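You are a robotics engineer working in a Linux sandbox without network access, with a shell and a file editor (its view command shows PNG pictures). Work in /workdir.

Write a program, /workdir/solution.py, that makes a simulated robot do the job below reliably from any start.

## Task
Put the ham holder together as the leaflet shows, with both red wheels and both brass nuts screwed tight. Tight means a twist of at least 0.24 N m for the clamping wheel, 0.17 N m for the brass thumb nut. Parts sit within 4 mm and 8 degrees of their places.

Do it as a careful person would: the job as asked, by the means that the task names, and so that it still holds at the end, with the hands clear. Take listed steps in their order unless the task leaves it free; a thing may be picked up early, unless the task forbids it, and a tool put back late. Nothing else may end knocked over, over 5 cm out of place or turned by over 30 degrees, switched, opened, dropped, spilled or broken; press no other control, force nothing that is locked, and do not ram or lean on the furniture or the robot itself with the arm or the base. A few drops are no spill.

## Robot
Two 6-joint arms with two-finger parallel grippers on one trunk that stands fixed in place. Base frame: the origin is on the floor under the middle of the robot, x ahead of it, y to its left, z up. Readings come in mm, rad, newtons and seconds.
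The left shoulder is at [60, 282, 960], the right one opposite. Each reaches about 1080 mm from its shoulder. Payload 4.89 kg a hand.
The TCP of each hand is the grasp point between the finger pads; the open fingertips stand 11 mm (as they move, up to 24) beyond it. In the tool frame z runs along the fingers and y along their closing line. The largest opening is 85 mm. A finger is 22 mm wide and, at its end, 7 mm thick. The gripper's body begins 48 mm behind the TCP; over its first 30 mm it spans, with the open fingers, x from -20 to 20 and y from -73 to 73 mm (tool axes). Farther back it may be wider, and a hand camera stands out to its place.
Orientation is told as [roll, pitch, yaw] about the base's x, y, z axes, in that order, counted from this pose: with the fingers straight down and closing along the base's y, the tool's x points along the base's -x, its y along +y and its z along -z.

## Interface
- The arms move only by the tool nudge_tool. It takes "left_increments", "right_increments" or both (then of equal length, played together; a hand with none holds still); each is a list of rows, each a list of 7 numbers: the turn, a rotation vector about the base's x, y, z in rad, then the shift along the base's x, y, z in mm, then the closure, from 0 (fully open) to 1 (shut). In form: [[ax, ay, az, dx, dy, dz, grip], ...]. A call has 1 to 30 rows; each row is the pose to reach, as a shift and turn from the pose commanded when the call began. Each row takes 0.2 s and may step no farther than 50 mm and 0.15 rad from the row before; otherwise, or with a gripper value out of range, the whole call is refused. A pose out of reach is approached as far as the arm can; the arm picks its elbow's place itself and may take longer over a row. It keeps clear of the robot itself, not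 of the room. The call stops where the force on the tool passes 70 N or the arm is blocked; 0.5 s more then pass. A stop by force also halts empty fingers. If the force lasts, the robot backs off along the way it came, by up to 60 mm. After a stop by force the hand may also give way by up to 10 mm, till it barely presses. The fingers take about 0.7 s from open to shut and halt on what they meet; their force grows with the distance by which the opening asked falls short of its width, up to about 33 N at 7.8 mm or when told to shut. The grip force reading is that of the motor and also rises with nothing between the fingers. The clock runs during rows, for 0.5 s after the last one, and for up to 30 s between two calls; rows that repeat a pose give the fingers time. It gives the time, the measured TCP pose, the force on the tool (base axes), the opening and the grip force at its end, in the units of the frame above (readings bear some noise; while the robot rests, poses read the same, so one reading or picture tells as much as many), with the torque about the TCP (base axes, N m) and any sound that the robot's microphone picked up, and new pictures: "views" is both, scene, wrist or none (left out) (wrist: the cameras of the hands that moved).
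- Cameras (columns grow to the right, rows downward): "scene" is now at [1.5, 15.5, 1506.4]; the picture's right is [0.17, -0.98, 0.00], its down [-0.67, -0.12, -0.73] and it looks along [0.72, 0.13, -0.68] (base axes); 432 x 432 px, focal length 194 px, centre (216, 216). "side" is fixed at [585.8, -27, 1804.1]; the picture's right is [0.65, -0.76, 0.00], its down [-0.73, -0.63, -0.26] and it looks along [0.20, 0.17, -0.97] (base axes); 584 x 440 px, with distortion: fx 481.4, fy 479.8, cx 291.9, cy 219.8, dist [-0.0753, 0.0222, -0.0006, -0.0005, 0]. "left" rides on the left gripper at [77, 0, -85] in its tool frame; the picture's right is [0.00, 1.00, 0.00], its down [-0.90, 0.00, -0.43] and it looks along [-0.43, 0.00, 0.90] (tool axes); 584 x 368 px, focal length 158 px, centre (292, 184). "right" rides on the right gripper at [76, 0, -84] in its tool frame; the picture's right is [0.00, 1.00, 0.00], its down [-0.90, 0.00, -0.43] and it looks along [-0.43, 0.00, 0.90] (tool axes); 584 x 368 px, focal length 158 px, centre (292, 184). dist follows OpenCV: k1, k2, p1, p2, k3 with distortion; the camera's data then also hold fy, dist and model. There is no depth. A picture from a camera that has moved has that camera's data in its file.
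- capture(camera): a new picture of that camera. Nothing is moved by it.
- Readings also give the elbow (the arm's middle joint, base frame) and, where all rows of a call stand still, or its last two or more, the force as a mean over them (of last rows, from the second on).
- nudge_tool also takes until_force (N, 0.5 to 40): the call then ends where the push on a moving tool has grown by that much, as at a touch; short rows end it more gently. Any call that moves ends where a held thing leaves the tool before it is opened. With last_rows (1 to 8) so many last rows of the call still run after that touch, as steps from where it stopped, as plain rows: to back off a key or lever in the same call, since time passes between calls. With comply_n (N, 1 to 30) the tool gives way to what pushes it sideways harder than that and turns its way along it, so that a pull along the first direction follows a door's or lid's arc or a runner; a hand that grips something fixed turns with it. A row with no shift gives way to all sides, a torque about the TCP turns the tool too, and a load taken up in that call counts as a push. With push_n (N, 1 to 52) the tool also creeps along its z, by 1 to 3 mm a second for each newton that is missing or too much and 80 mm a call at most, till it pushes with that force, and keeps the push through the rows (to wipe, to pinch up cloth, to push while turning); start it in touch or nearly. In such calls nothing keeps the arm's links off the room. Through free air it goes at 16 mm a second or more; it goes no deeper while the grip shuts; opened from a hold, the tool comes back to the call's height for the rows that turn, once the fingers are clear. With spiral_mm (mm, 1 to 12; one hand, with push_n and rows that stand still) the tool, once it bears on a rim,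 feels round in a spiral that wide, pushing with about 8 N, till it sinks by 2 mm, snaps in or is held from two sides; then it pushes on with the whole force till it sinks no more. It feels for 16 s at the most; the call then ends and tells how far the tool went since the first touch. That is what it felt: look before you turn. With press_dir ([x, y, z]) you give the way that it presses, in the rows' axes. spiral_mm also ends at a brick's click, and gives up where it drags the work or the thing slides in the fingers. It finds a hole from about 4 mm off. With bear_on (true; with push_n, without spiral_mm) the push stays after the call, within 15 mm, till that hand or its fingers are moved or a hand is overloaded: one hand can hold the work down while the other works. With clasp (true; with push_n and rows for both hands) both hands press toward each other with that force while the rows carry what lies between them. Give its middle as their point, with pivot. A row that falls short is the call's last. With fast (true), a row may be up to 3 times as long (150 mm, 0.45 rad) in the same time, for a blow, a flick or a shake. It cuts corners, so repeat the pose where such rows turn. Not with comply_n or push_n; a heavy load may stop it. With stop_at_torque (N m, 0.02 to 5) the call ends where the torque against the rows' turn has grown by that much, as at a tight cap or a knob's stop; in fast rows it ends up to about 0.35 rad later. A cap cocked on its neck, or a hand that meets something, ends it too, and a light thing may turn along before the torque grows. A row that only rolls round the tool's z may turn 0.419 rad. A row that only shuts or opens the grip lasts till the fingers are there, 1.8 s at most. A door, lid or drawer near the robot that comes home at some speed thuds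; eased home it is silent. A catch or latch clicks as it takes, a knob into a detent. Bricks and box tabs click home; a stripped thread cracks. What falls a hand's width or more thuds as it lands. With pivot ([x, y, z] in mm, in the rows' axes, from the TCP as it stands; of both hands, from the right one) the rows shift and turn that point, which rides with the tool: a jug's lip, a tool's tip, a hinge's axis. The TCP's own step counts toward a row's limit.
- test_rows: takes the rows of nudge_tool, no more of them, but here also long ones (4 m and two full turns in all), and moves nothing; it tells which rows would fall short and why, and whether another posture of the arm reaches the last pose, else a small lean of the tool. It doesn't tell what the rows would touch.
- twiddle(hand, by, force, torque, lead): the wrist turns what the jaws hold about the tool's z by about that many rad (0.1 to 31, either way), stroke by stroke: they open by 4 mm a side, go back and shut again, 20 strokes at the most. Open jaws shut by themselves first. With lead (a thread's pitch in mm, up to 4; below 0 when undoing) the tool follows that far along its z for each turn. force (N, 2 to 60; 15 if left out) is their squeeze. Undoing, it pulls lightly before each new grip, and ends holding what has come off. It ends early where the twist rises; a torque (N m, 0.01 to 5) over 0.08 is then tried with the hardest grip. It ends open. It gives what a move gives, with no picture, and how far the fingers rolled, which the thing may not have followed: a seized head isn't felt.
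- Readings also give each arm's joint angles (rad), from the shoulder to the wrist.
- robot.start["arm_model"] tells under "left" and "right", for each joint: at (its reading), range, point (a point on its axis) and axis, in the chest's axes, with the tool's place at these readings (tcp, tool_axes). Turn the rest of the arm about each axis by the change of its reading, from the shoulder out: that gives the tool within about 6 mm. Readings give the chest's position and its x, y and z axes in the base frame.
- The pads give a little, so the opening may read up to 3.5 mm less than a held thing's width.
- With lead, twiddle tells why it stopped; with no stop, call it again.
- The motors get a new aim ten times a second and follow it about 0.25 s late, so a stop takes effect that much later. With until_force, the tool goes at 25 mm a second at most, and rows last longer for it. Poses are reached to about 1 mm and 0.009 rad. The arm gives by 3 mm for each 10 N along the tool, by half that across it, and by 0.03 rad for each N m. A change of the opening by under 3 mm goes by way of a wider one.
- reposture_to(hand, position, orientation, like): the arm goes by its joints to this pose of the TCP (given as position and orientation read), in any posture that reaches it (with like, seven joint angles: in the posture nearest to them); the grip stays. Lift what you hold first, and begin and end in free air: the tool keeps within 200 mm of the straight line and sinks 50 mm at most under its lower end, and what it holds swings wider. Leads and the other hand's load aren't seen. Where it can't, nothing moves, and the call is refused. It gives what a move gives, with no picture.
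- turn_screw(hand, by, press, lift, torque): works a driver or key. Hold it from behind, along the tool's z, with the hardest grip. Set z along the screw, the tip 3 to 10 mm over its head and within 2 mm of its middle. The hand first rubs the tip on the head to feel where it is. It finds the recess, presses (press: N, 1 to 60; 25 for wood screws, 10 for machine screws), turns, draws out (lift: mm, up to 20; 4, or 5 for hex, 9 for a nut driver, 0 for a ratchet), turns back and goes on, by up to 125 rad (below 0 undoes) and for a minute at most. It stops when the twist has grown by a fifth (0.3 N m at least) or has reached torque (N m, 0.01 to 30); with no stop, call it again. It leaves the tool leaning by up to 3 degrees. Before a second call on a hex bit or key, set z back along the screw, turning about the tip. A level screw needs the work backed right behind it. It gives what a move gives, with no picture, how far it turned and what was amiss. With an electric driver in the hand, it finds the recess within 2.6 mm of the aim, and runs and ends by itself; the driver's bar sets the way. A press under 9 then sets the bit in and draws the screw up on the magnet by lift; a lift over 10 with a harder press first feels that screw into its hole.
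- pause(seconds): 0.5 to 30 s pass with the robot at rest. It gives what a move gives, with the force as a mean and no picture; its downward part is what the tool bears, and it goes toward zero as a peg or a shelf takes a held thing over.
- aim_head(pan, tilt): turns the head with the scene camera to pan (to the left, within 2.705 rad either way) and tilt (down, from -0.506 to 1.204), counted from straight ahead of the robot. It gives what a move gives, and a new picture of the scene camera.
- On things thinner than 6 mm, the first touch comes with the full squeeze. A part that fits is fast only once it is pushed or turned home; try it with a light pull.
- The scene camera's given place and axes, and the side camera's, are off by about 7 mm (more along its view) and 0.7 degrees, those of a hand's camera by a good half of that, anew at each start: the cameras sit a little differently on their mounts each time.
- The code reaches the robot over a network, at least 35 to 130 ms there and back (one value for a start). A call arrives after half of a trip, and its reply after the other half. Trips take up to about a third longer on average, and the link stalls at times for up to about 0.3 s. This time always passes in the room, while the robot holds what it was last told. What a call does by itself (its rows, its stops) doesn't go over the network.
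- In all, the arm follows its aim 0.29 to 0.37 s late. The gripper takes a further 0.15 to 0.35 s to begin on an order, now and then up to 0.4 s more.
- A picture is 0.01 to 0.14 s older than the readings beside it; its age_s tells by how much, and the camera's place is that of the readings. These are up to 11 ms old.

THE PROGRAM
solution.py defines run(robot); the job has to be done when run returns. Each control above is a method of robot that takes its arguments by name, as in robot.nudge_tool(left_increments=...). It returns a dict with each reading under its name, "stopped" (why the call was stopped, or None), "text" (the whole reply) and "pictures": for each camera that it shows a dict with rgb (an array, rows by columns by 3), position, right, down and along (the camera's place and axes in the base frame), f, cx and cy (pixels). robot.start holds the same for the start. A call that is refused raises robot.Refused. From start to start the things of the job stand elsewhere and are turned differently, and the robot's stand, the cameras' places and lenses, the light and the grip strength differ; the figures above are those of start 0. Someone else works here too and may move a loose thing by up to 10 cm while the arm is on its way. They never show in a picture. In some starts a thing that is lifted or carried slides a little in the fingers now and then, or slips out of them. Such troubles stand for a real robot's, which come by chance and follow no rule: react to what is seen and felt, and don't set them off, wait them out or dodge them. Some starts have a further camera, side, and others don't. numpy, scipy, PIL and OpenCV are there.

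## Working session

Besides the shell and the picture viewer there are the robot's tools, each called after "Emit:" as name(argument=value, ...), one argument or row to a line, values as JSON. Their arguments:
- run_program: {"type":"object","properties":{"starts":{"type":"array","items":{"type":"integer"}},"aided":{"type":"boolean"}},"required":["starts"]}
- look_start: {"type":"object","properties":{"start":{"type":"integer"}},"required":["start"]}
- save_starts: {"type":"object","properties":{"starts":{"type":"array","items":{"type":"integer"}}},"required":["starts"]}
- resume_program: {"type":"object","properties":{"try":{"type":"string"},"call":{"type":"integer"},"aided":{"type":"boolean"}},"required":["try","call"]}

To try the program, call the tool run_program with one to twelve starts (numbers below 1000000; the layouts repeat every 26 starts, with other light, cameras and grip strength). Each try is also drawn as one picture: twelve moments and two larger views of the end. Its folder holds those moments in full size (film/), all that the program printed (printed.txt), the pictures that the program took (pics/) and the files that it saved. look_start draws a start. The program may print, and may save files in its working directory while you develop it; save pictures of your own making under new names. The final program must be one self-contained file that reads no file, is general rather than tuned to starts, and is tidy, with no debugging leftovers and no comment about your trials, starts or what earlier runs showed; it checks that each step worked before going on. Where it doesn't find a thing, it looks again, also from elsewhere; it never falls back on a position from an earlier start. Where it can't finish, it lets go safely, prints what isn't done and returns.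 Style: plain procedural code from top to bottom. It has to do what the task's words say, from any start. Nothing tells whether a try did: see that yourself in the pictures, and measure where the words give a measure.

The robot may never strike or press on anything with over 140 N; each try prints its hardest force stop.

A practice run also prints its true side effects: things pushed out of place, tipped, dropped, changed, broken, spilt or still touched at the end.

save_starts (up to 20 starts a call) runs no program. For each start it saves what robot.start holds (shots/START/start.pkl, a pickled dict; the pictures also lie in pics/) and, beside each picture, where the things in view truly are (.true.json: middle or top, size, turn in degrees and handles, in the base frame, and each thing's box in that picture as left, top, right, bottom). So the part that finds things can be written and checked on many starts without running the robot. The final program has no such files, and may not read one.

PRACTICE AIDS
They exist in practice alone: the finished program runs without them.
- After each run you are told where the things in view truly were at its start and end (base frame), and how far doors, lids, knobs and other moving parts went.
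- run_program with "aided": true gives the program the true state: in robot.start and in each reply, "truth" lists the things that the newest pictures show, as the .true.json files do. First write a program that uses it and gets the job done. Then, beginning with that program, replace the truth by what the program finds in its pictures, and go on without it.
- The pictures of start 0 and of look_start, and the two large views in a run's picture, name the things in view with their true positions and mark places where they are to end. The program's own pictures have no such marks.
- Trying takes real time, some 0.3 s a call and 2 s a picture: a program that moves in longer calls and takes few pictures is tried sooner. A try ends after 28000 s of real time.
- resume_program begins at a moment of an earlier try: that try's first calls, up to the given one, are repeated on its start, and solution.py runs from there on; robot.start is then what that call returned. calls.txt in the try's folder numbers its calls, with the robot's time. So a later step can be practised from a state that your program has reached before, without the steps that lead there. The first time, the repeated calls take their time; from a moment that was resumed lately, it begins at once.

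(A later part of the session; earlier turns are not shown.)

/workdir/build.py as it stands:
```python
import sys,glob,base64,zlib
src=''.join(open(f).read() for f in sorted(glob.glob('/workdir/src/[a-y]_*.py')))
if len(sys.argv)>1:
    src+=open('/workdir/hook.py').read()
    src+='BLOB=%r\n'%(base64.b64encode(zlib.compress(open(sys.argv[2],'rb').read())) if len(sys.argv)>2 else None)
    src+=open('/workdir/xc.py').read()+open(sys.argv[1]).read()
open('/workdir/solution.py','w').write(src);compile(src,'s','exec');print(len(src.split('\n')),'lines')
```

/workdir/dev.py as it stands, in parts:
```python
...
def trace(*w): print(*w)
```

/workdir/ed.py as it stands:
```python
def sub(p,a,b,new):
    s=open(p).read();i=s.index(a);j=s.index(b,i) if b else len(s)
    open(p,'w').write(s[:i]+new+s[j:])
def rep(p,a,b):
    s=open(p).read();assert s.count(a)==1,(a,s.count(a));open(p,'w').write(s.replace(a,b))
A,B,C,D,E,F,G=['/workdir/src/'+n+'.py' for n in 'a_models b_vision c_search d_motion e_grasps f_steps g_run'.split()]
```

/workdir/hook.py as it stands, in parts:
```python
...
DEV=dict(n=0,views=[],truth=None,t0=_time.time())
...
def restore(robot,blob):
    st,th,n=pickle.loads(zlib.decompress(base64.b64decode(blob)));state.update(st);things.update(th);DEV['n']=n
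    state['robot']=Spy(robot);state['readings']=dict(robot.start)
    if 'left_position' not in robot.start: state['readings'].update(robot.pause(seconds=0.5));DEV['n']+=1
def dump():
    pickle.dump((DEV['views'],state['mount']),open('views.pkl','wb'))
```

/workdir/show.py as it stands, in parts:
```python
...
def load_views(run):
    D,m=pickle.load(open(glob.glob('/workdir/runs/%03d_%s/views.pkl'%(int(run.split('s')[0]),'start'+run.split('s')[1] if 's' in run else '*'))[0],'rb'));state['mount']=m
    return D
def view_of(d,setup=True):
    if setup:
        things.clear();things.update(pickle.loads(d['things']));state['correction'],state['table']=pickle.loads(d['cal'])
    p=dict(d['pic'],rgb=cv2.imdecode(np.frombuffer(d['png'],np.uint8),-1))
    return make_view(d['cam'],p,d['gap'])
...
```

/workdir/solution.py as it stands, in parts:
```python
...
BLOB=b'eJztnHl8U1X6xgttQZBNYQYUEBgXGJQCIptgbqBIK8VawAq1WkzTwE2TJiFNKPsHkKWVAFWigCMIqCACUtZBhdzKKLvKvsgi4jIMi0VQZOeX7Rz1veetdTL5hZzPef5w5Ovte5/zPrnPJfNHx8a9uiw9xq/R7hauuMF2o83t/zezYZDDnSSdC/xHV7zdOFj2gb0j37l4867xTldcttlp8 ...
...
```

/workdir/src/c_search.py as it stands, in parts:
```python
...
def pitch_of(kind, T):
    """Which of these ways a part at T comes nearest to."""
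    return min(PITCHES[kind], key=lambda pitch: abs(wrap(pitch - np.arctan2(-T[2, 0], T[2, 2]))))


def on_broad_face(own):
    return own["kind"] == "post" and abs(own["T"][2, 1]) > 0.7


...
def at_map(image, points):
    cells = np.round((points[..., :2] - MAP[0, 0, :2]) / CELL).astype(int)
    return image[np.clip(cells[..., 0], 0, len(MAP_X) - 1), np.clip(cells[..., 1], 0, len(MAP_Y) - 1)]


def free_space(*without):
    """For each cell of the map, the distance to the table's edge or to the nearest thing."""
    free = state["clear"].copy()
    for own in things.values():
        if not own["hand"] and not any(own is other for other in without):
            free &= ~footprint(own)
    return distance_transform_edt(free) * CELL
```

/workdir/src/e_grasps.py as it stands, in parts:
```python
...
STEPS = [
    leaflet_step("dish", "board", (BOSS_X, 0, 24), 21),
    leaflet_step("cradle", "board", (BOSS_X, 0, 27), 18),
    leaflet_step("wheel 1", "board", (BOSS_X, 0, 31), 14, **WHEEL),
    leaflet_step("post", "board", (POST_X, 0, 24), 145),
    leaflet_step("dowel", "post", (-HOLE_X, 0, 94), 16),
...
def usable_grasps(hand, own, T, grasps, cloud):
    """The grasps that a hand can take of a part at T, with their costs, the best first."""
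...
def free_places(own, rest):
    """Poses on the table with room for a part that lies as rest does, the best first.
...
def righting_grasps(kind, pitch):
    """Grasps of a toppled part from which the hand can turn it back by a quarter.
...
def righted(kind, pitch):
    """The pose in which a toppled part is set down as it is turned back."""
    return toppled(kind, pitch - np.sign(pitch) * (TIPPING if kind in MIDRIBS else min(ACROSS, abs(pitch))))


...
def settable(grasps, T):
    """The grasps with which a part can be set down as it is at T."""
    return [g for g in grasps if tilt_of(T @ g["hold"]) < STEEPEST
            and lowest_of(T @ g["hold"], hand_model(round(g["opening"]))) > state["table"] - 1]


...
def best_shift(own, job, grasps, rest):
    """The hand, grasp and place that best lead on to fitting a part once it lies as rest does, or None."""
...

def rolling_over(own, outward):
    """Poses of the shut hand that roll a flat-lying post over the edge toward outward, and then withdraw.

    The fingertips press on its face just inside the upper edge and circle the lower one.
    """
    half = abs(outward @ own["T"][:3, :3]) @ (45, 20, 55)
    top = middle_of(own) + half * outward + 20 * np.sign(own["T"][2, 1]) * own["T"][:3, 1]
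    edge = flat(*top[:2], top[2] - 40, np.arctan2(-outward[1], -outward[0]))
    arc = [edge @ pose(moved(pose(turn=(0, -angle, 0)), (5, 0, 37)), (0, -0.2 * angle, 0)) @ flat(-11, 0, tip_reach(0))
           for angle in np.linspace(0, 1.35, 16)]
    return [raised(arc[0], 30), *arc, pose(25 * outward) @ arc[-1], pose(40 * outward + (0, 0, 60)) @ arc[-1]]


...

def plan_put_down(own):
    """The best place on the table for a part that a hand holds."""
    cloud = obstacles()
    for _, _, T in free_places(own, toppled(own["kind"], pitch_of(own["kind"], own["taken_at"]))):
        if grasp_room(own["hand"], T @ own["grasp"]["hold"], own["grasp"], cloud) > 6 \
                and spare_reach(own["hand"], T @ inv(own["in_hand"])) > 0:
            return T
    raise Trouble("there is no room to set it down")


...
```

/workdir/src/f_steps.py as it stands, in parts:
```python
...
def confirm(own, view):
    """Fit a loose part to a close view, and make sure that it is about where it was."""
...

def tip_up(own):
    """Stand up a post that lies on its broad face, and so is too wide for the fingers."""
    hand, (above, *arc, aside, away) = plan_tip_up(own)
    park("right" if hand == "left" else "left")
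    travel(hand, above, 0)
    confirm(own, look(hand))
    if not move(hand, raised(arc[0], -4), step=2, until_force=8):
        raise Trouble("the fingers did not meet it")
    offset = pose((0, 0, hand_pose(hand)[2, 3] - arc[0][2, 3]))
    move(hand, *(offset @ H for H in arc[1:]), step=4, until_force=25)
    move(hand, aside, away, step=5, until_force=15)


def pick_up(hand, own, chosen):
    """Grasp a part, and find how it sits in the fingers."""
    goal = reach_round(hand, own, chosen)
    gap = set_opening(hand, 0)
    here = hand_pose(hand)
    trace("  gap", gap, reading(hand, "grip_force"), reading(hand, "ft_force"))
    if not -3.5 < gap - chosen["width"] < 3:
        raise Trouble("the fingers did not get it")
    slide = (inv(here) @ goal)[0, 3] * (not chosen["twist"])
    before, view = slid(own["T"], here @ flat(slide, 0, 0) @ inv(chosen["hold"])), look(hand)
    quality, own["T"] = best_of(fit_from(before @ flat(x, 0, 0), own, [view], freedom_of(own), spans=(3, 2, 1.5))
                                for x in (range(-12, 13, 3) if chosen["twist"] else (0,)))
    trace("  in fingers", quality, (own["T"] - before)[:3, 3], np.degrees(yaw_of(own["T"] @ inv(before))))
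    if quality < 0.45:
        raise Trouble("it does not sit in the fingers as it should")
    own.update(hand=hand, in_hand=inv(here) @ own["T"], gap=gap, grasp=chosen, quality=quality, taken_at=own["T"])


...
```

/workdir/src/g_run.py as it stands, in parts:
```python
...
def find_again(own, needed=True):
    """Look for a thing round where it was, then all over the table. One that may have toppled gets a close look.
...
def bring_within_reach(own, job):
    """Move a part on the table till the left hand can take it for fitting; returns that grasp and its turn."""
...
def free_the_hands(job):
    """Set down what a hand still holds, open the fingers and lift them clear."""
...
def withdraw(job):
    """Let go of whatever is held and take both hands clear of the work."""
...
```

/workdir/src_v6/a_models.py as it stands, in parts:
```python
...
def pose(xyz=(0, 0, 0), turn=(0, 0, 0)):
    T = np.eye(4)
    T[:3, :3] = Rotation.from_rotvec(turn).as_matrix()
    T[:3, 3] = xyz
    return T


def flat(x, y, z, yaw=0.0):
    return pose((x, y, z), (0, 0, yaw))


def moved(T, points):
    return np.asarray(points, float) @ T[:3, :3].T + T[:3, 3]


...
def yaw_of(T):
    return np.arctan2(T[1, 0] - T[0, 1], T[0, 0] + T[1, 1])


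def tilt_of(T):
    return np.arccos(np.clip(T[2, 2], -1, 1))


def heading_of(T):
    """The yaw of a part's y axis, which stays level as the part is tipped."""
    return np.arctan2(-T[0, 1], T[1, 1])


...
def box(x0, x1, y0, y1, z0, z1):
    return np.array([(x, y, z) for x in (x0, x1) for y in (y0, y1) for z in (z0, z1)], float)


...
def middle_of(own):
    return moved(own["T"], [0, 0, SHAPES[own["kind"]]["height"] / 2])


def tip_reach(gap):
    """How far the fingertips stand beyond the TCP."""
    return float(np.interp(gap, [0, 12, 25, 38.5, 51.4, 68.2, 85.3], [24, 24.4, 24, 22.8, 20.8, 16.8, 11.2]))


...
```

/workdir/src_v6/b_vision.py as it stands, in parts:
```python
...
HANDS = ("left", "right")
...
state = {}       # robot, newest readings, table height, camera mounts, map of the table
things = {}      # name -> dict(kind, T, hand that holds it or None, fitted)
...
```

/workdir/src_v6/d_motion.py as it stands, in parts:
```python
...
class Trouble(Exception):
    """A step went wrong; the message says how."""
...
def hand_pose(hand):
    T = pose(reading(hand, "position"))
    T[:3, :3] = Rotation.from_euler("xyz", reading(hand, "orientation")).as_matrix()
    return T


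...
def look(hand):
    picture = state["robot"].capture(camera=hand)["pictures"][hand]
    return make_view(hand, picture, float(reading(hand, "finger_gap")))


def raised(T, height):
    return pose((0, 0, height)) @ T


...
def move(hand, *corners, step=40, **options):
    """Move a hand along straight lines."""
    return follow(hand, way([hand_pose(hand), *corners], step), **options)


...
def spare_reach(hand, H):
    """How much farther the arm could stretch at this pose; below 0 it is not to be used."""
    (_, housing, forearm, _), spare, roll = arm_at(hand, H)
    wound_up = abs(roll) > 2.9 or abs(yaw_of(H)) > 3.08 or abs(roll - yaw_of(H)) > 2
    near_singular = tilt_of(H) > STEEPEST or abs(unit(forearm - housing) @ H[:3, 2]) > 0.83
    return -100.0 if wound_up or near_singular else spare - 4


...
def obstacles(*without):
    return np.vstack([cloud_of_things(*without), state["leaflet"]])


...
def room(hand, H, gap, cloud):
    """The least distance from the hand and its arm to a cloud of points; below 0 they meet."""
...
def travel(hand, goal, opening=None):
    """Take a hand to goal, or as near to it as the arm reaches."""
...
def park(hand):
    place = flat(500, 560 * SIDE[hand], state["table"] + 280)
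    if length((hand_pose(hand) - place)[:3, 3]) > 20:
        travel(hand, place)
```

Emit:
resume_program(
  try="runs/047_start14",
  call=115,
  aided=true,
)

```text
start 14: the program ran to its end; ended at 262 s after 39 calls; force stops 0; side effects: none; picture: runs/048_start14/film.png
truly, at the start (base frame, mm): ham holder board middle [934.0, 231.0, 824.0], turned -83.0 degrees; fat dish middle [950.0, 574.0, 748.0], turned -102.0 degrees; ham cradle middle [745.0, 518.0, 763.0], turned -60.0 degrees; wooden post middle [933.0, -62.0, 795.0], turned -102.0 degrees; dowel middle [664.0, 323.0, 760.0], turned -110.0 degrees; cross arm middle [794.0, -144.0, 772.0], turned -103.0 degrees; hoof saddle middle [768.0, -41.0, 753.0], turned -91.0 degrees; clamp bar middle [713.0, 103.0, 750.0], turned 21.0 degrees; clamping wheel middle [786.0, 309.0, 750.0], turned -69.0 degrees; brass thumb nut middle [652.0, 248.0, 748.0], turned -65.0 degrees; clamping wheel middle [758.0, 383.0, 750.0], turned -104.0 degrees; brass thumb nut middle [796.0, 191.0, 748.0], turned -108.0 degrees; dowel holder middle [664.0, 323.0, 750.0], turned -110.0 degrees
truly, at the end (base frame, mm): ham holder board middle [833.0, 595.0, 824.0], turned -69.0 degrees; fat dish middle [791.0, 702.0, 772.0], turned -79.0 degrees; ham cradle middle [791.0, 703.0, 790.0], turned -69.0 degrees; wooden post middle [865.0, 66.0, 795.0], turned -97.0 degrees; dowel middle [664.0, 323.0, 760.0], turned -110.0 degrees; cross arm middle [794.0, -144.0, 772.0], turned -103.0 degrees; hoof saddle middle [768.0, -41.0, 753.0], turned -91.0 degrees; clamp bar middle [713.0, 103.0, 750.0], turned 21.0 degrees; clamping wheel middle [786.0, 309.0, 750.0], turned -69.0 degrees; brass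 thumb nut middle [652.0, 248.0, 748.0], turned -65.0 degrees; brass thumb nut middle [796.0, 191.0, 748.0], turned -108.0 degrees; dowel holder middle [664.0, 323.0, 750.0], turned -110.0 degrees; leaflet middle [1183.0, 177.0, 873.0], turned -93.0 degrees
```

```bash
cd /workdir && cut -c1-220 runs/048_start14/trace.txt; grep nudge runs/048_start14/calls.log | cut -c1-230  | head -11
```

```text
[116 t=215 r=30] stopped in row 18 (left hand): the force on the tool changed by as much as was asked; the commanded pose now lies on the row's line, as far along as the tool got
[116 t=215 r=30] 0.04
[118 t=217 r=33] 0 None [ 0.7   0.1   4.8   0.01 -0.04  0.01]
[119 t=217 r=34] [[[918.0, 53.0, 760.0], [90.0, 40.0, 110.0], -102.0, 90, [740.0, 780.0]]]
[121 t=219 r=37] 2 None [ 2.5  -0.4   9.2  -0.03 -0.15 -0.03]
[122 t=219 r=38] [[[912.0, 54.0, 760.0], [90.0, 40.0, 110.0], -102.0, 90, [740.0, 780.0]]]
[124 t=222 r=41] 4 None [ 1.7  -1.8  16.4  -0.09 -0.26  0.03]
[125 t=222 r=42] [[[908.0, 55.0, 769.0], [90.0, 40.0, 110.0], -102.0, 80, [740.0, 799.0]]]
[127 t=224 r=45] 6 None [-4.6   0.3  27.9  -0.08 -0.27  0.01]
[128 t=224 r=46] [[[900.0, 57.0, 780.0], [90.0, 40.0, 110.0], -102.0, 67, [740.0, 819.0]]]
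[130 t=227 r=49] 8 None [-0.2   0.   -0.5   0.01 -0.01 -0.02]
[131 t=227 r=50] [[[865.0, 66.0, 795.0], [90.0, 40.0, 110.0], -97.0, 0, [740.0, 850.0]]]
[133 t=230 r=52] 10 None [ 0.3   0.2  -0.1  -0.01 -0.02  0.01]
[134 t=230 r=53] [[[865.0, 66.0, 795.0], [90.0, 40.0, 110.0], -97.0, 0, [740.0, 850.0]]]
[136 t=232 r=56] 12 None [-0.5   0.4  -0.2   0.02  0.   -0.01]
[137 t=232 r=56] [[[865.0, 66.0, 795.0], [90.0, 40.0, 110.0], -97.0, 0, [740.0, 850.0]]]
[139 t=235 r=59] 14 None [-0.2  -0.6   0.3   0.    0.02  0.  ]
[140 t=235 r=59] [[[865.0, 66.0, 795.0], [90.0, 40.0, 110.0], -97.0, 0, [740.0, 850.0]]]
[142 t=239 r=64] [[[865.0, 66.0, 795.0], [90.0, 40.0, 110.0], -97.0, 0, [740.0, 850.0]]]
[148 t=249 r=75]   search post [0.   0.96] [865.95  64.24 759.56] [864.24  65.67 739.56] [  0.   -97.43]
[154 t=262 r=88]   search post [0.   0.93] [864.24  65.67 739.56] [864.11  65.79 739.56] [  0.   -97.41]
[154 t=262 r=88] FOUND [[ -0.13   0.99  -0.   864.11]
 [ -0.99  -0.13  -0.    65.79]
 [ -0.     0.     1.   739.56]
 [  0.     0.     0.     1.  ]] False
116 214.7 nudge l n=18 [  0.     0.    -0.     0.29   0.21 -34.64   1.  ] {'until_force': 8} -> [860.1  66.4 803.6] [  0.    -0.29 -12.2 ] F[-0.2  0.2  0.9] T[-0.01 -0.07  0.02] gap 0.0 16.2 stopped in row 18 (left hand): the forc
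117 215.9 nudge l n=2 [-0.   -0.01 -0.   -3.7  -0.09 -2.9   1.  ] {'until_force': 25} -> [857.2  66.  803.7] [  0.11  -0.8  -12.2 ] F[ 1.4 -0.8  4.2] T[-0.02 -0.09 -0.02] gap 0.0 16.2 
120 218.3 nudge l n=3 [-0.01 -0.04 -0.   -8.18  1.91 -3.74  1.  ] {'until_force': 25} -> [850.3  67.3 803.4] [ -0.17  -3.61 -12.2 ] F[ 3.3 -0.5  8.7] T[-0.01 -0.14 -0.03] gap 0.0 16.5 
123 220.8 nudge l n=3 [-0.   -0.03  0.   -8.39  2.17 -5.39  1.  ] {'until_force': 25} -> [842.3  68.9 802.5] [ -0.17  -5.79 -12.2 ] F[ 1.7 -0.8 17.3] T[-0.11 -0.24  0.03] gap 0.0 15.9 
126 223.3 nudge l n=3 [-0.   -0.02  0.   -7.42  2.05 -7.63  1.  ] {'until_force': 25} -> [833.7  70.9 800.7] [  0.11  -7.22 -12.2 ] F[-6.  -0.2 28.9] T[-0.08 -0.26  0.06] gap 0.0 15.6 
129 226.1 nudge l n=4 [ -0.01  -0.03  -0.    -4.96   1.4  -10.06   1.  ] {'until_force': 25} -> [827.4  73.7 773. ] [  0.23  -8.19 -12.26] F[ 0.7  0.5 -1. ] T[ 0.01  0.   -0.02] gap 0.0 21.0 
132 229.0 nudge l n=5 [-0.02 -0.05  0.   -4.05  0.09 11.55  1.  ] {'until_force': 25} -> [823.7  74.  786. ] [ -0.29 -11.4  -12.2 ] F[-0.2  0.4 -0.2] T[ 0.   -0.02  0.01] gap 0.0 21.0 
135 231.4 nudge l n=3 [-0.   -0.04  0.   -4.93  0.48 -6.17  1.  ] {'until_force': 25} -> [818.6  73.6 779.5] [  0.   -13.41 -12.2 ] F[0.5 0.  0. ] T[ 0.   -0.03 -0.02] gap 0.0 21.5 
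138 233.9 nudge l n=3 [-0.01 -0.03 -0.   -3.58  1.65 -6.82  1.  ] {'until_force': 25} -> [814.6  75.5 772.4] [  0.   -15.07 -12.32] F[-1.9 -0.2  0.2] T[ 0.01  0.   -0.01] gap 0.0 20.8 
141 239.3 nudge l n=18 [ -0.    -0.01   0.   -38.48   8.21  60.64   1.  ] {'until_force': 15} -> [775.7  83.7 832.8] [  0.17 -15.58 -12.32] F[-0.5  0.  -0.5] T[-0.02  0.01 -0.02] gap 0.0 20.7 
143 242.8 nudge l n=13 [-0.23  0.09  1.19 90.25 28.04 96.76  0.  ] {} -> [866.1 111.7 929.2] [-9.68 -6.07 57.87] F[-0.1  0.1 -0.1] T[-0.06 -0.02 -0.02] gap 84.5 0.0 
```

```bash
cd /workdir && cat > p2.py <<'EOF'
exec(open('ed.py').read())
sub(E,'def rolling_over(own, outward):','def plan_put_down(own):','''# The way of the fingertips' near corner: inward of the post's lower edge, over it, and the hand's lean.
# They press on the face, roll it about that edge, push down till the edge slips in under the post, and withdraw.
ROLLING_OVER = ((4, 70, 0), (4, 35, 0), (-8, 34.5, 0.06), (-22, 28, 0.14), (-26, 10, 0.27), (-50, 12, 0.27),
                (-65, 70, 0.27))


def plan_tip_up(own):
    """The hand and its poses to stand up a post that lies on its broad face, best of all on an end."""
    cloud, space, plans = obstacles(own), free_space(own), []
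    T, up = own["T"], np.sign(own["T"][2, 1]) * own["T"][:3, 1]
    for hand, (axis, half, cost), side in product(HANDS, ((2, 55, 0), (0, 45, 20)), (1, -1)):
        outward = side * T[:3, axis]
        edge = flat(*(middle_of(own) + half * outward + 20 * (up - 2 * Z)), np.arctan2(-outward[1], -outward[0]))
        poses = [edge @ pose((x, 0, z), (0, -lean, 0)) @ flat(-11, 0, tip_reach(0)) for x, z, lean in ROLLING_OVER]
        around = min(room(hand, H, 0, cloud) if spare_reach(hand, H) > 0 else -1 for H in poses)
        ground = at_map(space, moved(edge, box(-30, 0, -50, 50, 0, 0))).min()
        if around > 2 and ground > 0:
            plans.append((cost + 300 * outward[2] - min(around, 10) - min(ground, 10), hand, poses))
    if not plans:
        raise Trouble("there is no room to stand it up")
    return min(plans, key=lambda p: p[0])[1:]


''')
sub(F,'def tip_up(own):','def pick_up(','''def tip_up(own):
    """Stand up a post that lies on its broad face, and so is too wide for the fingers."""
    hand, poses = plan_tip_up(own)
    park("right" if hand == "left" else "left")
    travel(hand, poses[0], 0)
    confirm(own, look(hand))
    if move(hand, *poses[1:], step=4, until_force=35):
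        raise Trouble("it does not roll over")


''')
EOF
python3 p2.py; cat > x17.py <<'EOF'
def post_truth():
    look('left');trace([list(t.values())[1:] for t in DEV['truth'] if 'post' in t['name']])
def knock_over(own,side=1):
    T=own['T'];H=T@flat(0,-side*45,95+tip_reach(0),np.pi/2)
    H=min((H,H@flat(0,0,0,np.pi)),key=lambda H:abs(yaw_of(H)))
    park('right');travel('left',H,0);move('left',pose(T[:3,1]*side*75)@H,step=6);move('left',raised(hand_pose('left'),90))
def run(robot):
    try:
        restore(robot,BLOB)
        own=things['post'];job=STEPS[3]
        for k in range(4):
            for _ in range(3):
                if on_broad_face(own):
                    try: tip_up(own)
                    except Trouble as t: trace('TROUBLE',t);free_the_hands(job)
                    post_truth();find_again(own);trace('FOUND',own['T'][:3,3],np.degrees(tilt_of(own['T'])),on_broad_face(own))
            bring_within_reach(own,job);T=own['T']
            side=max((1,-1),key=lambda s:at_map(free_space(own),moved(T,[(x,s*y,0) for x in(-45,0,45) for y in (60,100,140,180)])).min())
            knock_over(own,side);find_again(own);post_truth()
    except Exception as e:
        import traceback;traceback.print_exc(file=TRACE);print('FAILED',repr(e))
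    finally: dump();TRACE.flush()
EOF
python3 build.py x17.py runs/047_start14/cp_m.pkl
```

```text
2052 lines
```

Emit:
resume_program(
  try="runs/047_start14",
  call=115,
  aided=true,
)

```text
start 14: the program ran to its end; ended at 584 s after 191 calls; force stops 0; side effects: none; picture: runs/049_start14/film.png
truly, at the start (base frame, mm): ham holder board middle [934.0, 231.0, 824.0], turned -83.0 degrees; fat dish middle [950.0, 574.0, 748.0], turned -102.0 degrees; ham cradle middle [745.0, 518.0, 763.0], turned -60.0 degrees; wooden post middle [933.0, -62.0, 795.0], turned -102.0 degrees; dowel middle [664.0, 323.0, 760.0], turned -110.0 degrees; cross arm middle [794.0, -144.0, 772.0], turned -103.0 degrees; hoof saddle middle [768.0, -41.0, 753.0], turned -91.0 degrees; clamp bar middle [713.0, 103.0, 750.0], turned 21.0 degrees; clamping wheel middle [786.0, 309.0, 750.0], turned -69.0 degrees; brass thumb nut middle [652.0, 248.0, 748.0], turned -65.0 degrees; clamping wheel middle [758.0, 383.0, 750.0], turned -104.0 degrees; brass thumb nut middle [796.0, 191.0, 748.0], turned -108.0 degrees; dowel holder middle [664.0, 323.0, 750.0], turned -110.0 degrees
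truly, at the end (base frame, mm): ham holder board middle [833.0, 595.0, 824.0], turned -69.0 degrees; fat dish middle [791.0, 702.0, 772.0], turned -79.0 degrees; ham cradle middle [791.0, 703.0, 790.0], turned -69.0 degrees; wooden post middle [863.0, 49.0, 785.0], turned 56.0 degrees; dowel middle [664.0, 323.0, 760.0], turned -110.0 degrees; cross arm middle [794.0, -144.0, 772.0], turned -103.0 degrees; hoof saddle middle [768.0, -41.0, 753.0], turned -91.0 degrees; clamp bar middle [713.0, 103.0, 750.0], turned 21.0 degrees; clamping wheel middle [786.0, 309.0, 750.0], turned -69.0 degrees; brass thumb nut middle [652.0, 248.0, 748.0], turned -65.0 degrees; brass thumb nut middle [796.0, 191.0, 748.0], turned -108.0 degrees; leaflet middle [1183.0, 177.0, 873.0], turned -93.0 degrees; dowel holder middle [664.0, 323.0, 750.0], turned -110.0 degrees
FAILED Trouble('it cannot be brought within reach')
```

```bash
cd /workdir && cut -c1-220 runs/049_start14/trace.txt; grep "'until_force': 35" runs/049_start14/calls.log | cut -c1-230  | head -21
```

```text
[117 t=211 r=3]   seen 0.97 [ 0.01  0.23 -0.  ] 0.88
[117 t=211 r=3]   flipped 0.97
[118 t=217 r=11] TROUBLE it does not roll over
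[121 t=220 r=17] [[[900.0, 58.0, 760.0], [90.0, 40.0, 110.0], -102.0, 90, [740.0, 780.0]]]
[127 t=230 r=32]   search post [0.   0.98] [865.97  64.47 759.56] [846.09  68.75 759.56] [90.   86.42]
[133 t=243 r=48]   search post [0.   0.99] [846.09  68.75 759.56] [846.32  68.77 759.56] [  90.   -132.21]
[133 t=243 r=48] FOUND [846.32  68.77 759.56] 90.0 True
[135 t=247 r=53]   seen 0.97 [ 0.06  0.   -0.  ] 0.87
[135 t=247 r=53]   flipped 0.97
[136 t=252 r=61] TROUBLE it does not roll over
[139 t=256 r=67] [[[881.0, 62.0, 760.0], [90.0, 40.0, 110.0], -102.0, 90, [740.0, 780.0]]]
[145 t=266 r=80]   search post [0.   0.99] [846.37  68.77 759.56] [826.63  73.14 759.56] [90.   83.29]
[151 t=279 r=97]   search post [0.   0.98] [826.63  73.14 759.56] [826.86  73.44 759.56] [  90.   -138.05]
[151 t=279 r=97] FOUND [826.86  73.44 759.56] 90.0 True
[153 t=282 r=102]   seen 0.97 [-0.08 -0.24 -0.  ] 0.87
[153 t=282 r=102]   flipped 0.97
[154 t=288 r=111] TROUBLE it does not roll over
[157 t=292 r=116] [[[861.0, 67.0, 760.0], [90.0, 40.0, 110.0], -102.0, 90, [740.0, 780.0]]]
[163 t=302 r=131]   search post [0.   0.98] [826.79  73.2  759.56] [806.26  77.95 759.56] [90.   88.35]
[169 t=315 r=146]   search post [0.   0.99] [806.26  77.95 759.56] [806.46  77.72 759.56] [90.   84.06]
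[169 t=315 r=146] FOUND [806.46  77.72 759.56] 90.0 True
[171 t=320 r=152]   seen 0.97 [-0.13  0.28 -0.  ] 0.8
[171 t=320 r=152]   flipped 0.97
[179 t=343 r=181]   search post [0.   0.95] [806.33  77.99 759.56] [817.5  123.28 784.56] [ 90.   -11.32]
[185 t=358 r=199]   search post [0.   0.93] [817.5  123.28 784.56] [817.47 123.39 784.56] [ 90.   -11.36]
[185 t=358 r=201]  shift left [817.47 123.39] [808.08  58.83] [90.  0.]
[187 t=366 r=207]   seen 0.99 [ 0.22 -0.01 -0.  ] 0.8
[187 t=366 r=207]   flipped 0.99
[189 t=371 r=212]   gap 40.1 25.2 [ 0.4 -0.5  0.1]
[190 t=371 r=212]   in fingers 0.98 [-0.29 -0.57 -0.  ] 0.22
[192 t=373 r=216]   hold 0.98 [-0.15  0.2 ] free 0.98 0.72 [ 0.05  0.18 -0.62] 0.05 40.1 0.1
[194 t=376 r=220]   down [ 0.48 -0.12  0.05]
[203 t=389 r=236]   search post [0.   0.96] [808.55  58.71 784.56] [808.2   58.89 784.56] [ 90.   -11.75]
[209 t=404 r=250]   search post [0.   0.93] [808.2   58.89 784.56] [808.08  58.8  784.56] [ 90.  -11.7]
[209 t=404 r=253]  shift left [808.08  58.8 ] [808.14  59.16] [90.  0.]
[211 t=411 r=258]   seen 0.99 [ 0.11  0.01 -0.  ] 0.81
[211 t=411 r=258]   flipped 0.99
[213 t=416 r=262]   gap 39.9 25.8 [-0.1 -0.3 -0.5]
[214 t=416 r=263]   in fingers 0.97 [ 0.54 -0.64 -0.  ] 0.2
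[216 t=417 r=266]   hold 0.98 [-0.03 -0.02] free 0.98 0.67 [ 0.11 -0.01 -0.55] 0.1 39.9 -0.23
[218 t=421 r=271]   down [ 0.4  -0.21 -0.15]
[227 t=434 r=284]   search post [0.   0.96] [808.54  58.94 784.56] [808.16  58.95 784.56] [ 90.   -12.24]
[233 t=448 r=298]   search post [0.   0.92] [808.16  58.95 784.56] [808.12  59.08 784.56] [ 90.   -12.19]
[233 t=448 r=301]  shift left [808.12  59.08] [808.24  59.61] [90.  0.]
[235 t=456 r=310]   seen 0.98 [-0.18  0.11 -0.  ] 0.81
[235 t=456 r=310]   flipped 0.98
[237 t=461 r=316]   gap 39.7 25.2 [ 0.   1.2 -0.1]
[238 t=461 r=317]   in fingers 0.98 [ 0.38 -0.75 -0.  ] 0.01
[240 t=462 r=320]   hold 0.98 [-0.21  0.21] free 0.97 0.78 [-0.06  0.18 -0.75] 0.01 39.7 -0.73
[242 t=466 r=325]   down [-0.47  0.03 -0.  ]
[251 t=479 r=342]   search post [0.   0.96] [807.77  59.64 784.56] [807.45  59.34 784.56] [ 90.   -12.43]
[257 t=493 r=360]   search post [0.   0.93] [807.45  59.34 784.56] [807.48  59.55 784.56] [ 90.   -12.33]
[257 t=493 r=363]  shift left [807.48  59.55] [808.27  59.75] [115.   0.]
[259 t=501 r=371]   seen 0.97 [ 0.16 -0.09 -0.  ] 0.89
[259 t=501 r=371]   flipped 0.97
[262 t=507 r=377]   gap 40.0 25.8 [0.3 0.6 1. ]
[263 t=507 r=378]   in fingers 0.98 [ 0.07 -0.85 -0.  ] 0.12
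[265 t=508 r=381]   hold 0.93 [0.27 0.21] free 0.93 0.36 [ 0.14  0.15 -0.36] -0.07 40.0 -0.76
[267 t=512 r=386]   down [ 0.58  0.31 -0.  ]
[276 t=525 r=404]   search post [0.   0.96] [808.85  60.06 784.56] [808.32  60.28 784.56] [ 90.   -12.39]
[282 t=538 r=418]   search post [0.   0.92] [808.32  60.28 784.56] [808.06  60.37 784.56] [ 90.   -12.32]
[282 t=538 r=422]  shift left [808.06  60.37] [808.27  59.73] [90.  0.]
[284 t=547 r=429]   seen 0.98 [ 0.17  0.11 -0.  ] 0.81
[284 t=547 r=429]   flipped 0.98
[286 t=552 r=434]   gap 39.9 25.7 [-1.6  0.4  2.3]
[287 t=552 r=435]   in fingers 0.98 [ 0.18 -0.64 -0.  ] 0.03
[289 t=553 r=438]   hold 0.92 [-0.05 -0.07] free 0.95 0.88 [ 0.09 -0.12 -0.84] -0.02 39.9 -0.02
[291 t=557 r=443]   down [0.15 0.14 0.2 ]
[300 t=570 r=460]   search post [0.   0.96] [808.41  59.87 784.56] [808.6   60.17 784.56] [ 90.   -12.35]
[306 t=584 r=475]   search post [0.   0.94] [808.6   60.17 784.56] [808.65  60.24 784.56] [ 90.   -12.27]
Traceback (most recent call last):
  File "solution.py", line 2046, in run
    bring_within_reach(own,job);T=own['T']
    ~~~~~~~~~~~~~~~~~~^^^^^^^^^
  File "solution.py", line 1864, in bring_within_reach
    raise Trouble("it cannot be brought within reach")
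<run_path>.Trouble: it cannot be brought within reach
118 216.8 nudge l n=28 [ -0.06  -0.26  -0.   -48.08  10.04 -62.3    1.  ] {'until_force': 35} -> [830.3  72.8 797.9] [  0.   -12.89 -12.2 ] F[-0.8 -0.3 -0.8] T[ 0.   -0.03 -0.02] gap 0.0 21.1 stopped in row 23 (left hand): the for
136 252.3 nudge l n=28 [ -0.06  -0.27   0.   -48.04   9.97 -62.     1.  ] {'until_force': 35} -> [810.4  76.8 798.5] [  0.11 -13.92 -11.92] F[ 0.2 -0.6  0. ] T[-0.02 -0.05  0.03] gap 0.0 21.4 stopped in row 23 (left hand): the for
154 288.0 nudge l n=28 [ -0.06  -0.26  -0.   -48.88  10.91 -62.8    1.  ] {'until_force': 35} -> [790.9  82.  797.7] [  0.11 -13.41 -12.09] F[-0.3  0.4  0.1] T[-0.01  0.03  0.02] gap 0.0 19.3 stopped in row 23 (left hand): the for
172 326.3 nudge l n=28 [ -0.27   0.06  -0.    10.56  48.15 -63.2    1.  ] {'until_force': 35} -> [881.8 165.4 771. ] [  -0.11  -15.58 -102.27] F[-0.8  0.5 -0.2] T[ 0.   -0.02  0.01] gap 0.0 20.1 
173 330.6 nudge l n=18 [ 0.   -0.    0.    5.06 24.97 58.75  1.  ] {'until_force': 35} -> [886.1 190.7 829. ] [  -0.11  -15.58 -101.81] F[-0.7 -0.1  0.8] T[ 0.    0.01 -0.04] gap 0.0 19.9 
```

```bash
cd /workdir && cat t20.py | head -40; python3 show.py 49 176 179 182 185 187 259 raw full
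```

```text
import os
os.environ['OMP_NUM_THREADS']='1';os.environ['OPENBLAS_NUM_THREADS']='1'
exec(open('show.py').read().split("if __name__")[0])
def load_case(run,n):
    global D
    D=load_views(run)
    st,th,_=pickle.load(open(glob.glob('runs/%03d_start%s/cp_0.pkl'%(int(run.split('s')[0]),run.split('s')[1]))[0],'rb'));state.update(st)
    d=[d for d in D if d['n']>n][0];v=view_of(d)
    for o in things.values(): o.setdefault('glimpse',None);o['tried']=[(t[0]['take'] if isinstance(t[0],dict) else t[0],t[1]) for t in o['tried']]
    return v
def top_plot(own=None,H=None,k=2):
    im=np.full((1400*k//2,800*k//2,3),255,np.uint8)
    f=lambda p:np.int32(np.c_[(p[:,0]-520),(900-p[:,1])]*k/2)
    for o in things.values():
        for s in SHAPES[o['kind']]['solids']:
            cv2.polylines(im,[cv2.convexHull(f(moved(o['T'],s)))],True,(0,0,255) if o is own else (0,0,0),1)
    return im
CASES=[('36s1',81,'nut 1'),('36s1',171,'wheel 1'),('39s20',113,'wheel 1'),('39s20',126,'wheel 1'),('39s20',152,'wheel 1'),('36s1',268,'bar'),('36s1',356,'dowel'),('36s1',566,'saddle')]
job=dict(on='board',place=flat(BOSS_X,0,60),entry=10)
if __name__=='__main__':
  ims=[]
  for run,n,name in CASES:
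    load_case(run,n);own=things[name];kind=own['kind'];pitch=pitch_of(kind,own['T'])
    grasps = righting_grasps(kind, pitch) if pitch else SHIFTING_GRASPS[kind]
    cloud=obstacles(own)
    print(run,name,round(pitch,2),middle_of(own),np.degrees([tilt_of(own['T']),heading_of(own['T'])]),len(grasps),[len(usable_grasps(h,own,own['T'],grasps,cloud)) for h in HANDS],'near',round(distance_to(own['T'],SHAPES[kind],cloud),1))
    t0=time.time()
    try: h,c,T=plan_shift(own,job);print('   plan',h,np.degrees([tilt_of(own['T']@c['hold']),tilt_of(T@c['hold']),tilt_of(T)]),T[:3,3],round(time.time()-t0,1))
    except Trouble as e: print('   NONE',round(time.time()-t0,1))
    im=top_plot(own,k=4);c=np.int32([(middle_of(own)[0]-520)*2,(900-middle_of(own)[1])*2]);im=cv2.copyMakeBorder(im,220,220,220,220,0,value=(200,200,200));ims.append(im[c[1]:c[1]+440,c[0]:c[0]+440])
  while len(ims)%4: ims.append(ims[0]*0)
  cv2.imwrite('v/a.png',np.vstack([np.hstack(ims[i:i+4]) for i in range(0,len(ims),4)]))
[117, 121, 124, 127, 130, 133, 135, 139, 142, 145, 148, 151, 153, 157, 160, 163, 166, 169, 171, 176, 179, 182, 185, 187, 190, 192, 197, 200, 203, 206, 209, 211, 214, 216, 221, 224, 227, 230, 233, 235, 238, 240, 245, 248, 251, 254, 257, 259, 263, 265, 270, 273, 276, 279, 282, 284, 287, 289, 294, 297, 300, 303, 306]
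```

View /workdir/v/a.png

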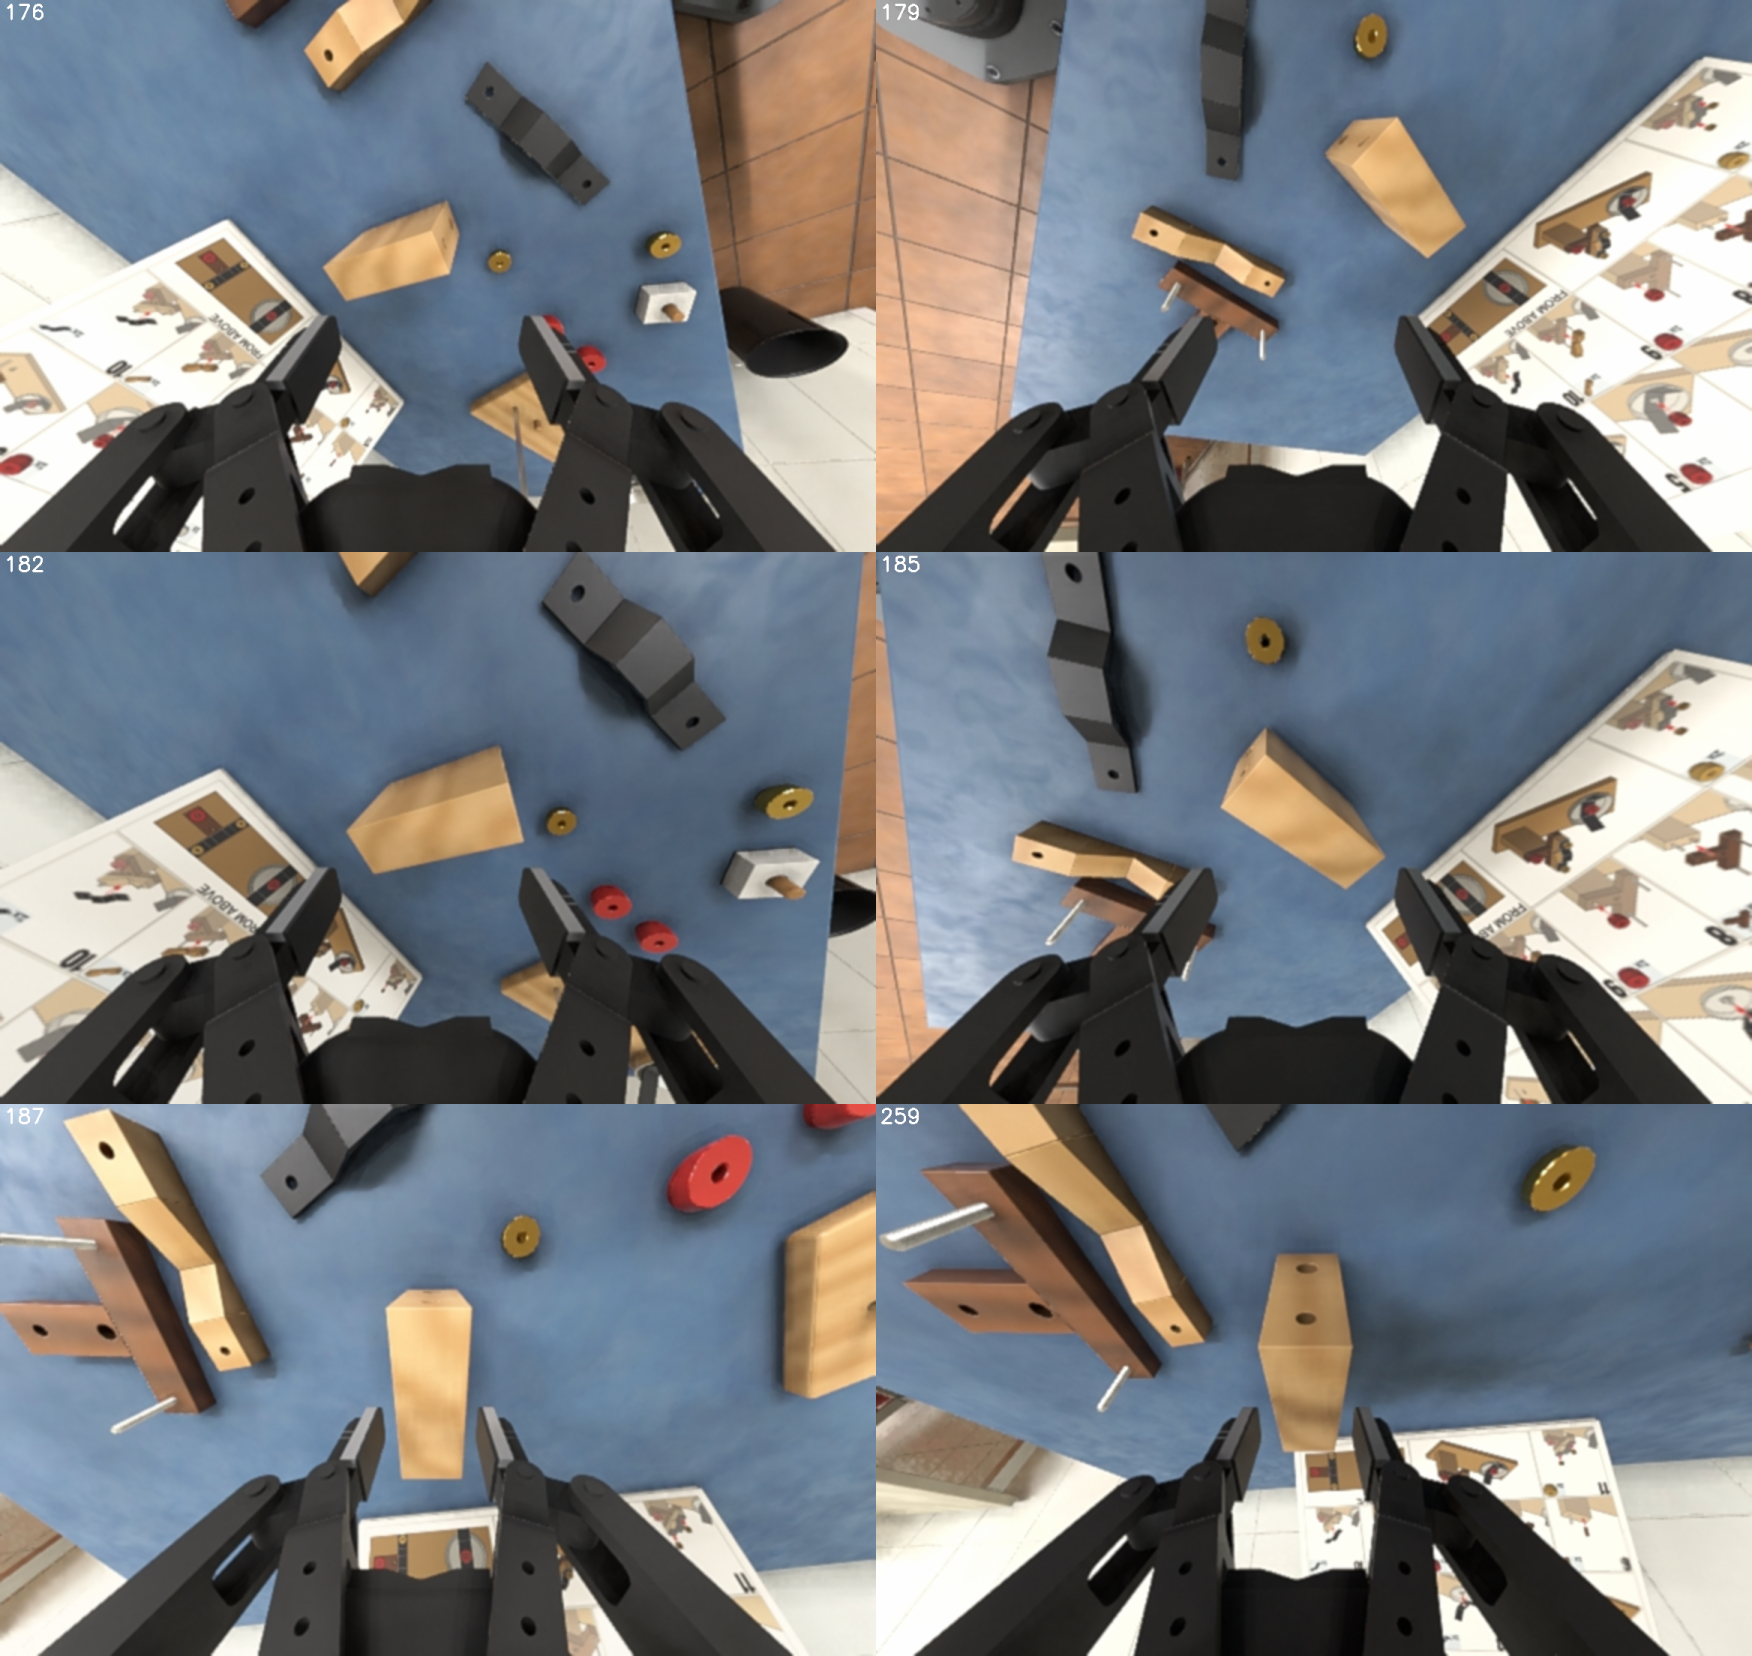

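```bash
cd /workdir && cat > t21.py <<'EOF'
exec(open('t20.py').read().split("CASES=")[0])
D=load_views('49')
st,th,_=pickle.load(open('runs/047_start14/cp_m.pkl','rb'));state.update(st)
v=view_of([d for d in D if d['n']==211][0])
own=things['post'];job=STEPS[3];own['tried']=[]
T0=own['T']
for T in (T0,T0@pose((0,0,110),(np.pi,0,0))):
    own['T']=T
    pitch=pitch_of('post',T);print(pitch,T[:3,2],T[:3,3],np.degrees(heading_of(T)))
    g=righting_grasps('post',pitch);rest=righted('post',pitch);s=settable(g,rest);print(len(g),len(s))
    cloud=obstacles(own)
    for h in HANDS:
        u=usable_grasps(h,own,T,s,cloud);print(h,len(u),[(round(c),round(np.degrees(tilt_of(T@x['hold']))),round(np.degrees(yaw_of(T@x['hold'])))) for c,x in u])
    p=best_shift(own,job,g,rest);print(p and (p[0],p[2]))
    places=free_places(own,rest);print(len(places),[(round(p[0]),round(p[1])) for p in places[:10]])
EOF
python3 t21.py
```

```text
1.5707963267948966 [ 0.98 -0.2  -0.  ] [808.08  58.8  784.56] -11.704346063812219
56 20
left 0 []
right 0 []
None
5447 [(-21, 0), (-21, 0), (-21, 0), (-21, 0), (-21, 0), (-20, 0), (-20, 0), (-20, 0), (-20, 0), (-20, 0)]
1.5707963267948966 [-0.98  0.2   0.  ] [915.8   36.48 784.56] 168.2956539361878
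56 20
left 4 [(-20, 30, -12), (-18, 35, -12), (-17, 30, -12), (-15, 35, -12)]
right 10 [(-20, 30, -12), (-18, 35, -12), (-17, 30, 168), (-17, 30, -12), (-15, 35, -12), (-14, 30, 168), (-12, 55, 168), (-10, 60, 168), (-9, 55, 168), (-7, 60, 168)]
('right', array([[  0.2 ,  -0.98,   0.  , 862.  ],
       [  0.98,   0.2 ,   0.  ,  66.  ],
       [  0.  ,   0.  ,   1.  , 739.56],
       [  0.  ,   0.  ,   0.  ,   1.  ]]))
5447 [(-21, 0), (-20, 0), (-20, 0), (-20, 1), (-20, 0), (-20, 0), (-20, 0), (-20, 0), (-20, 0), (-20, 0)]
```

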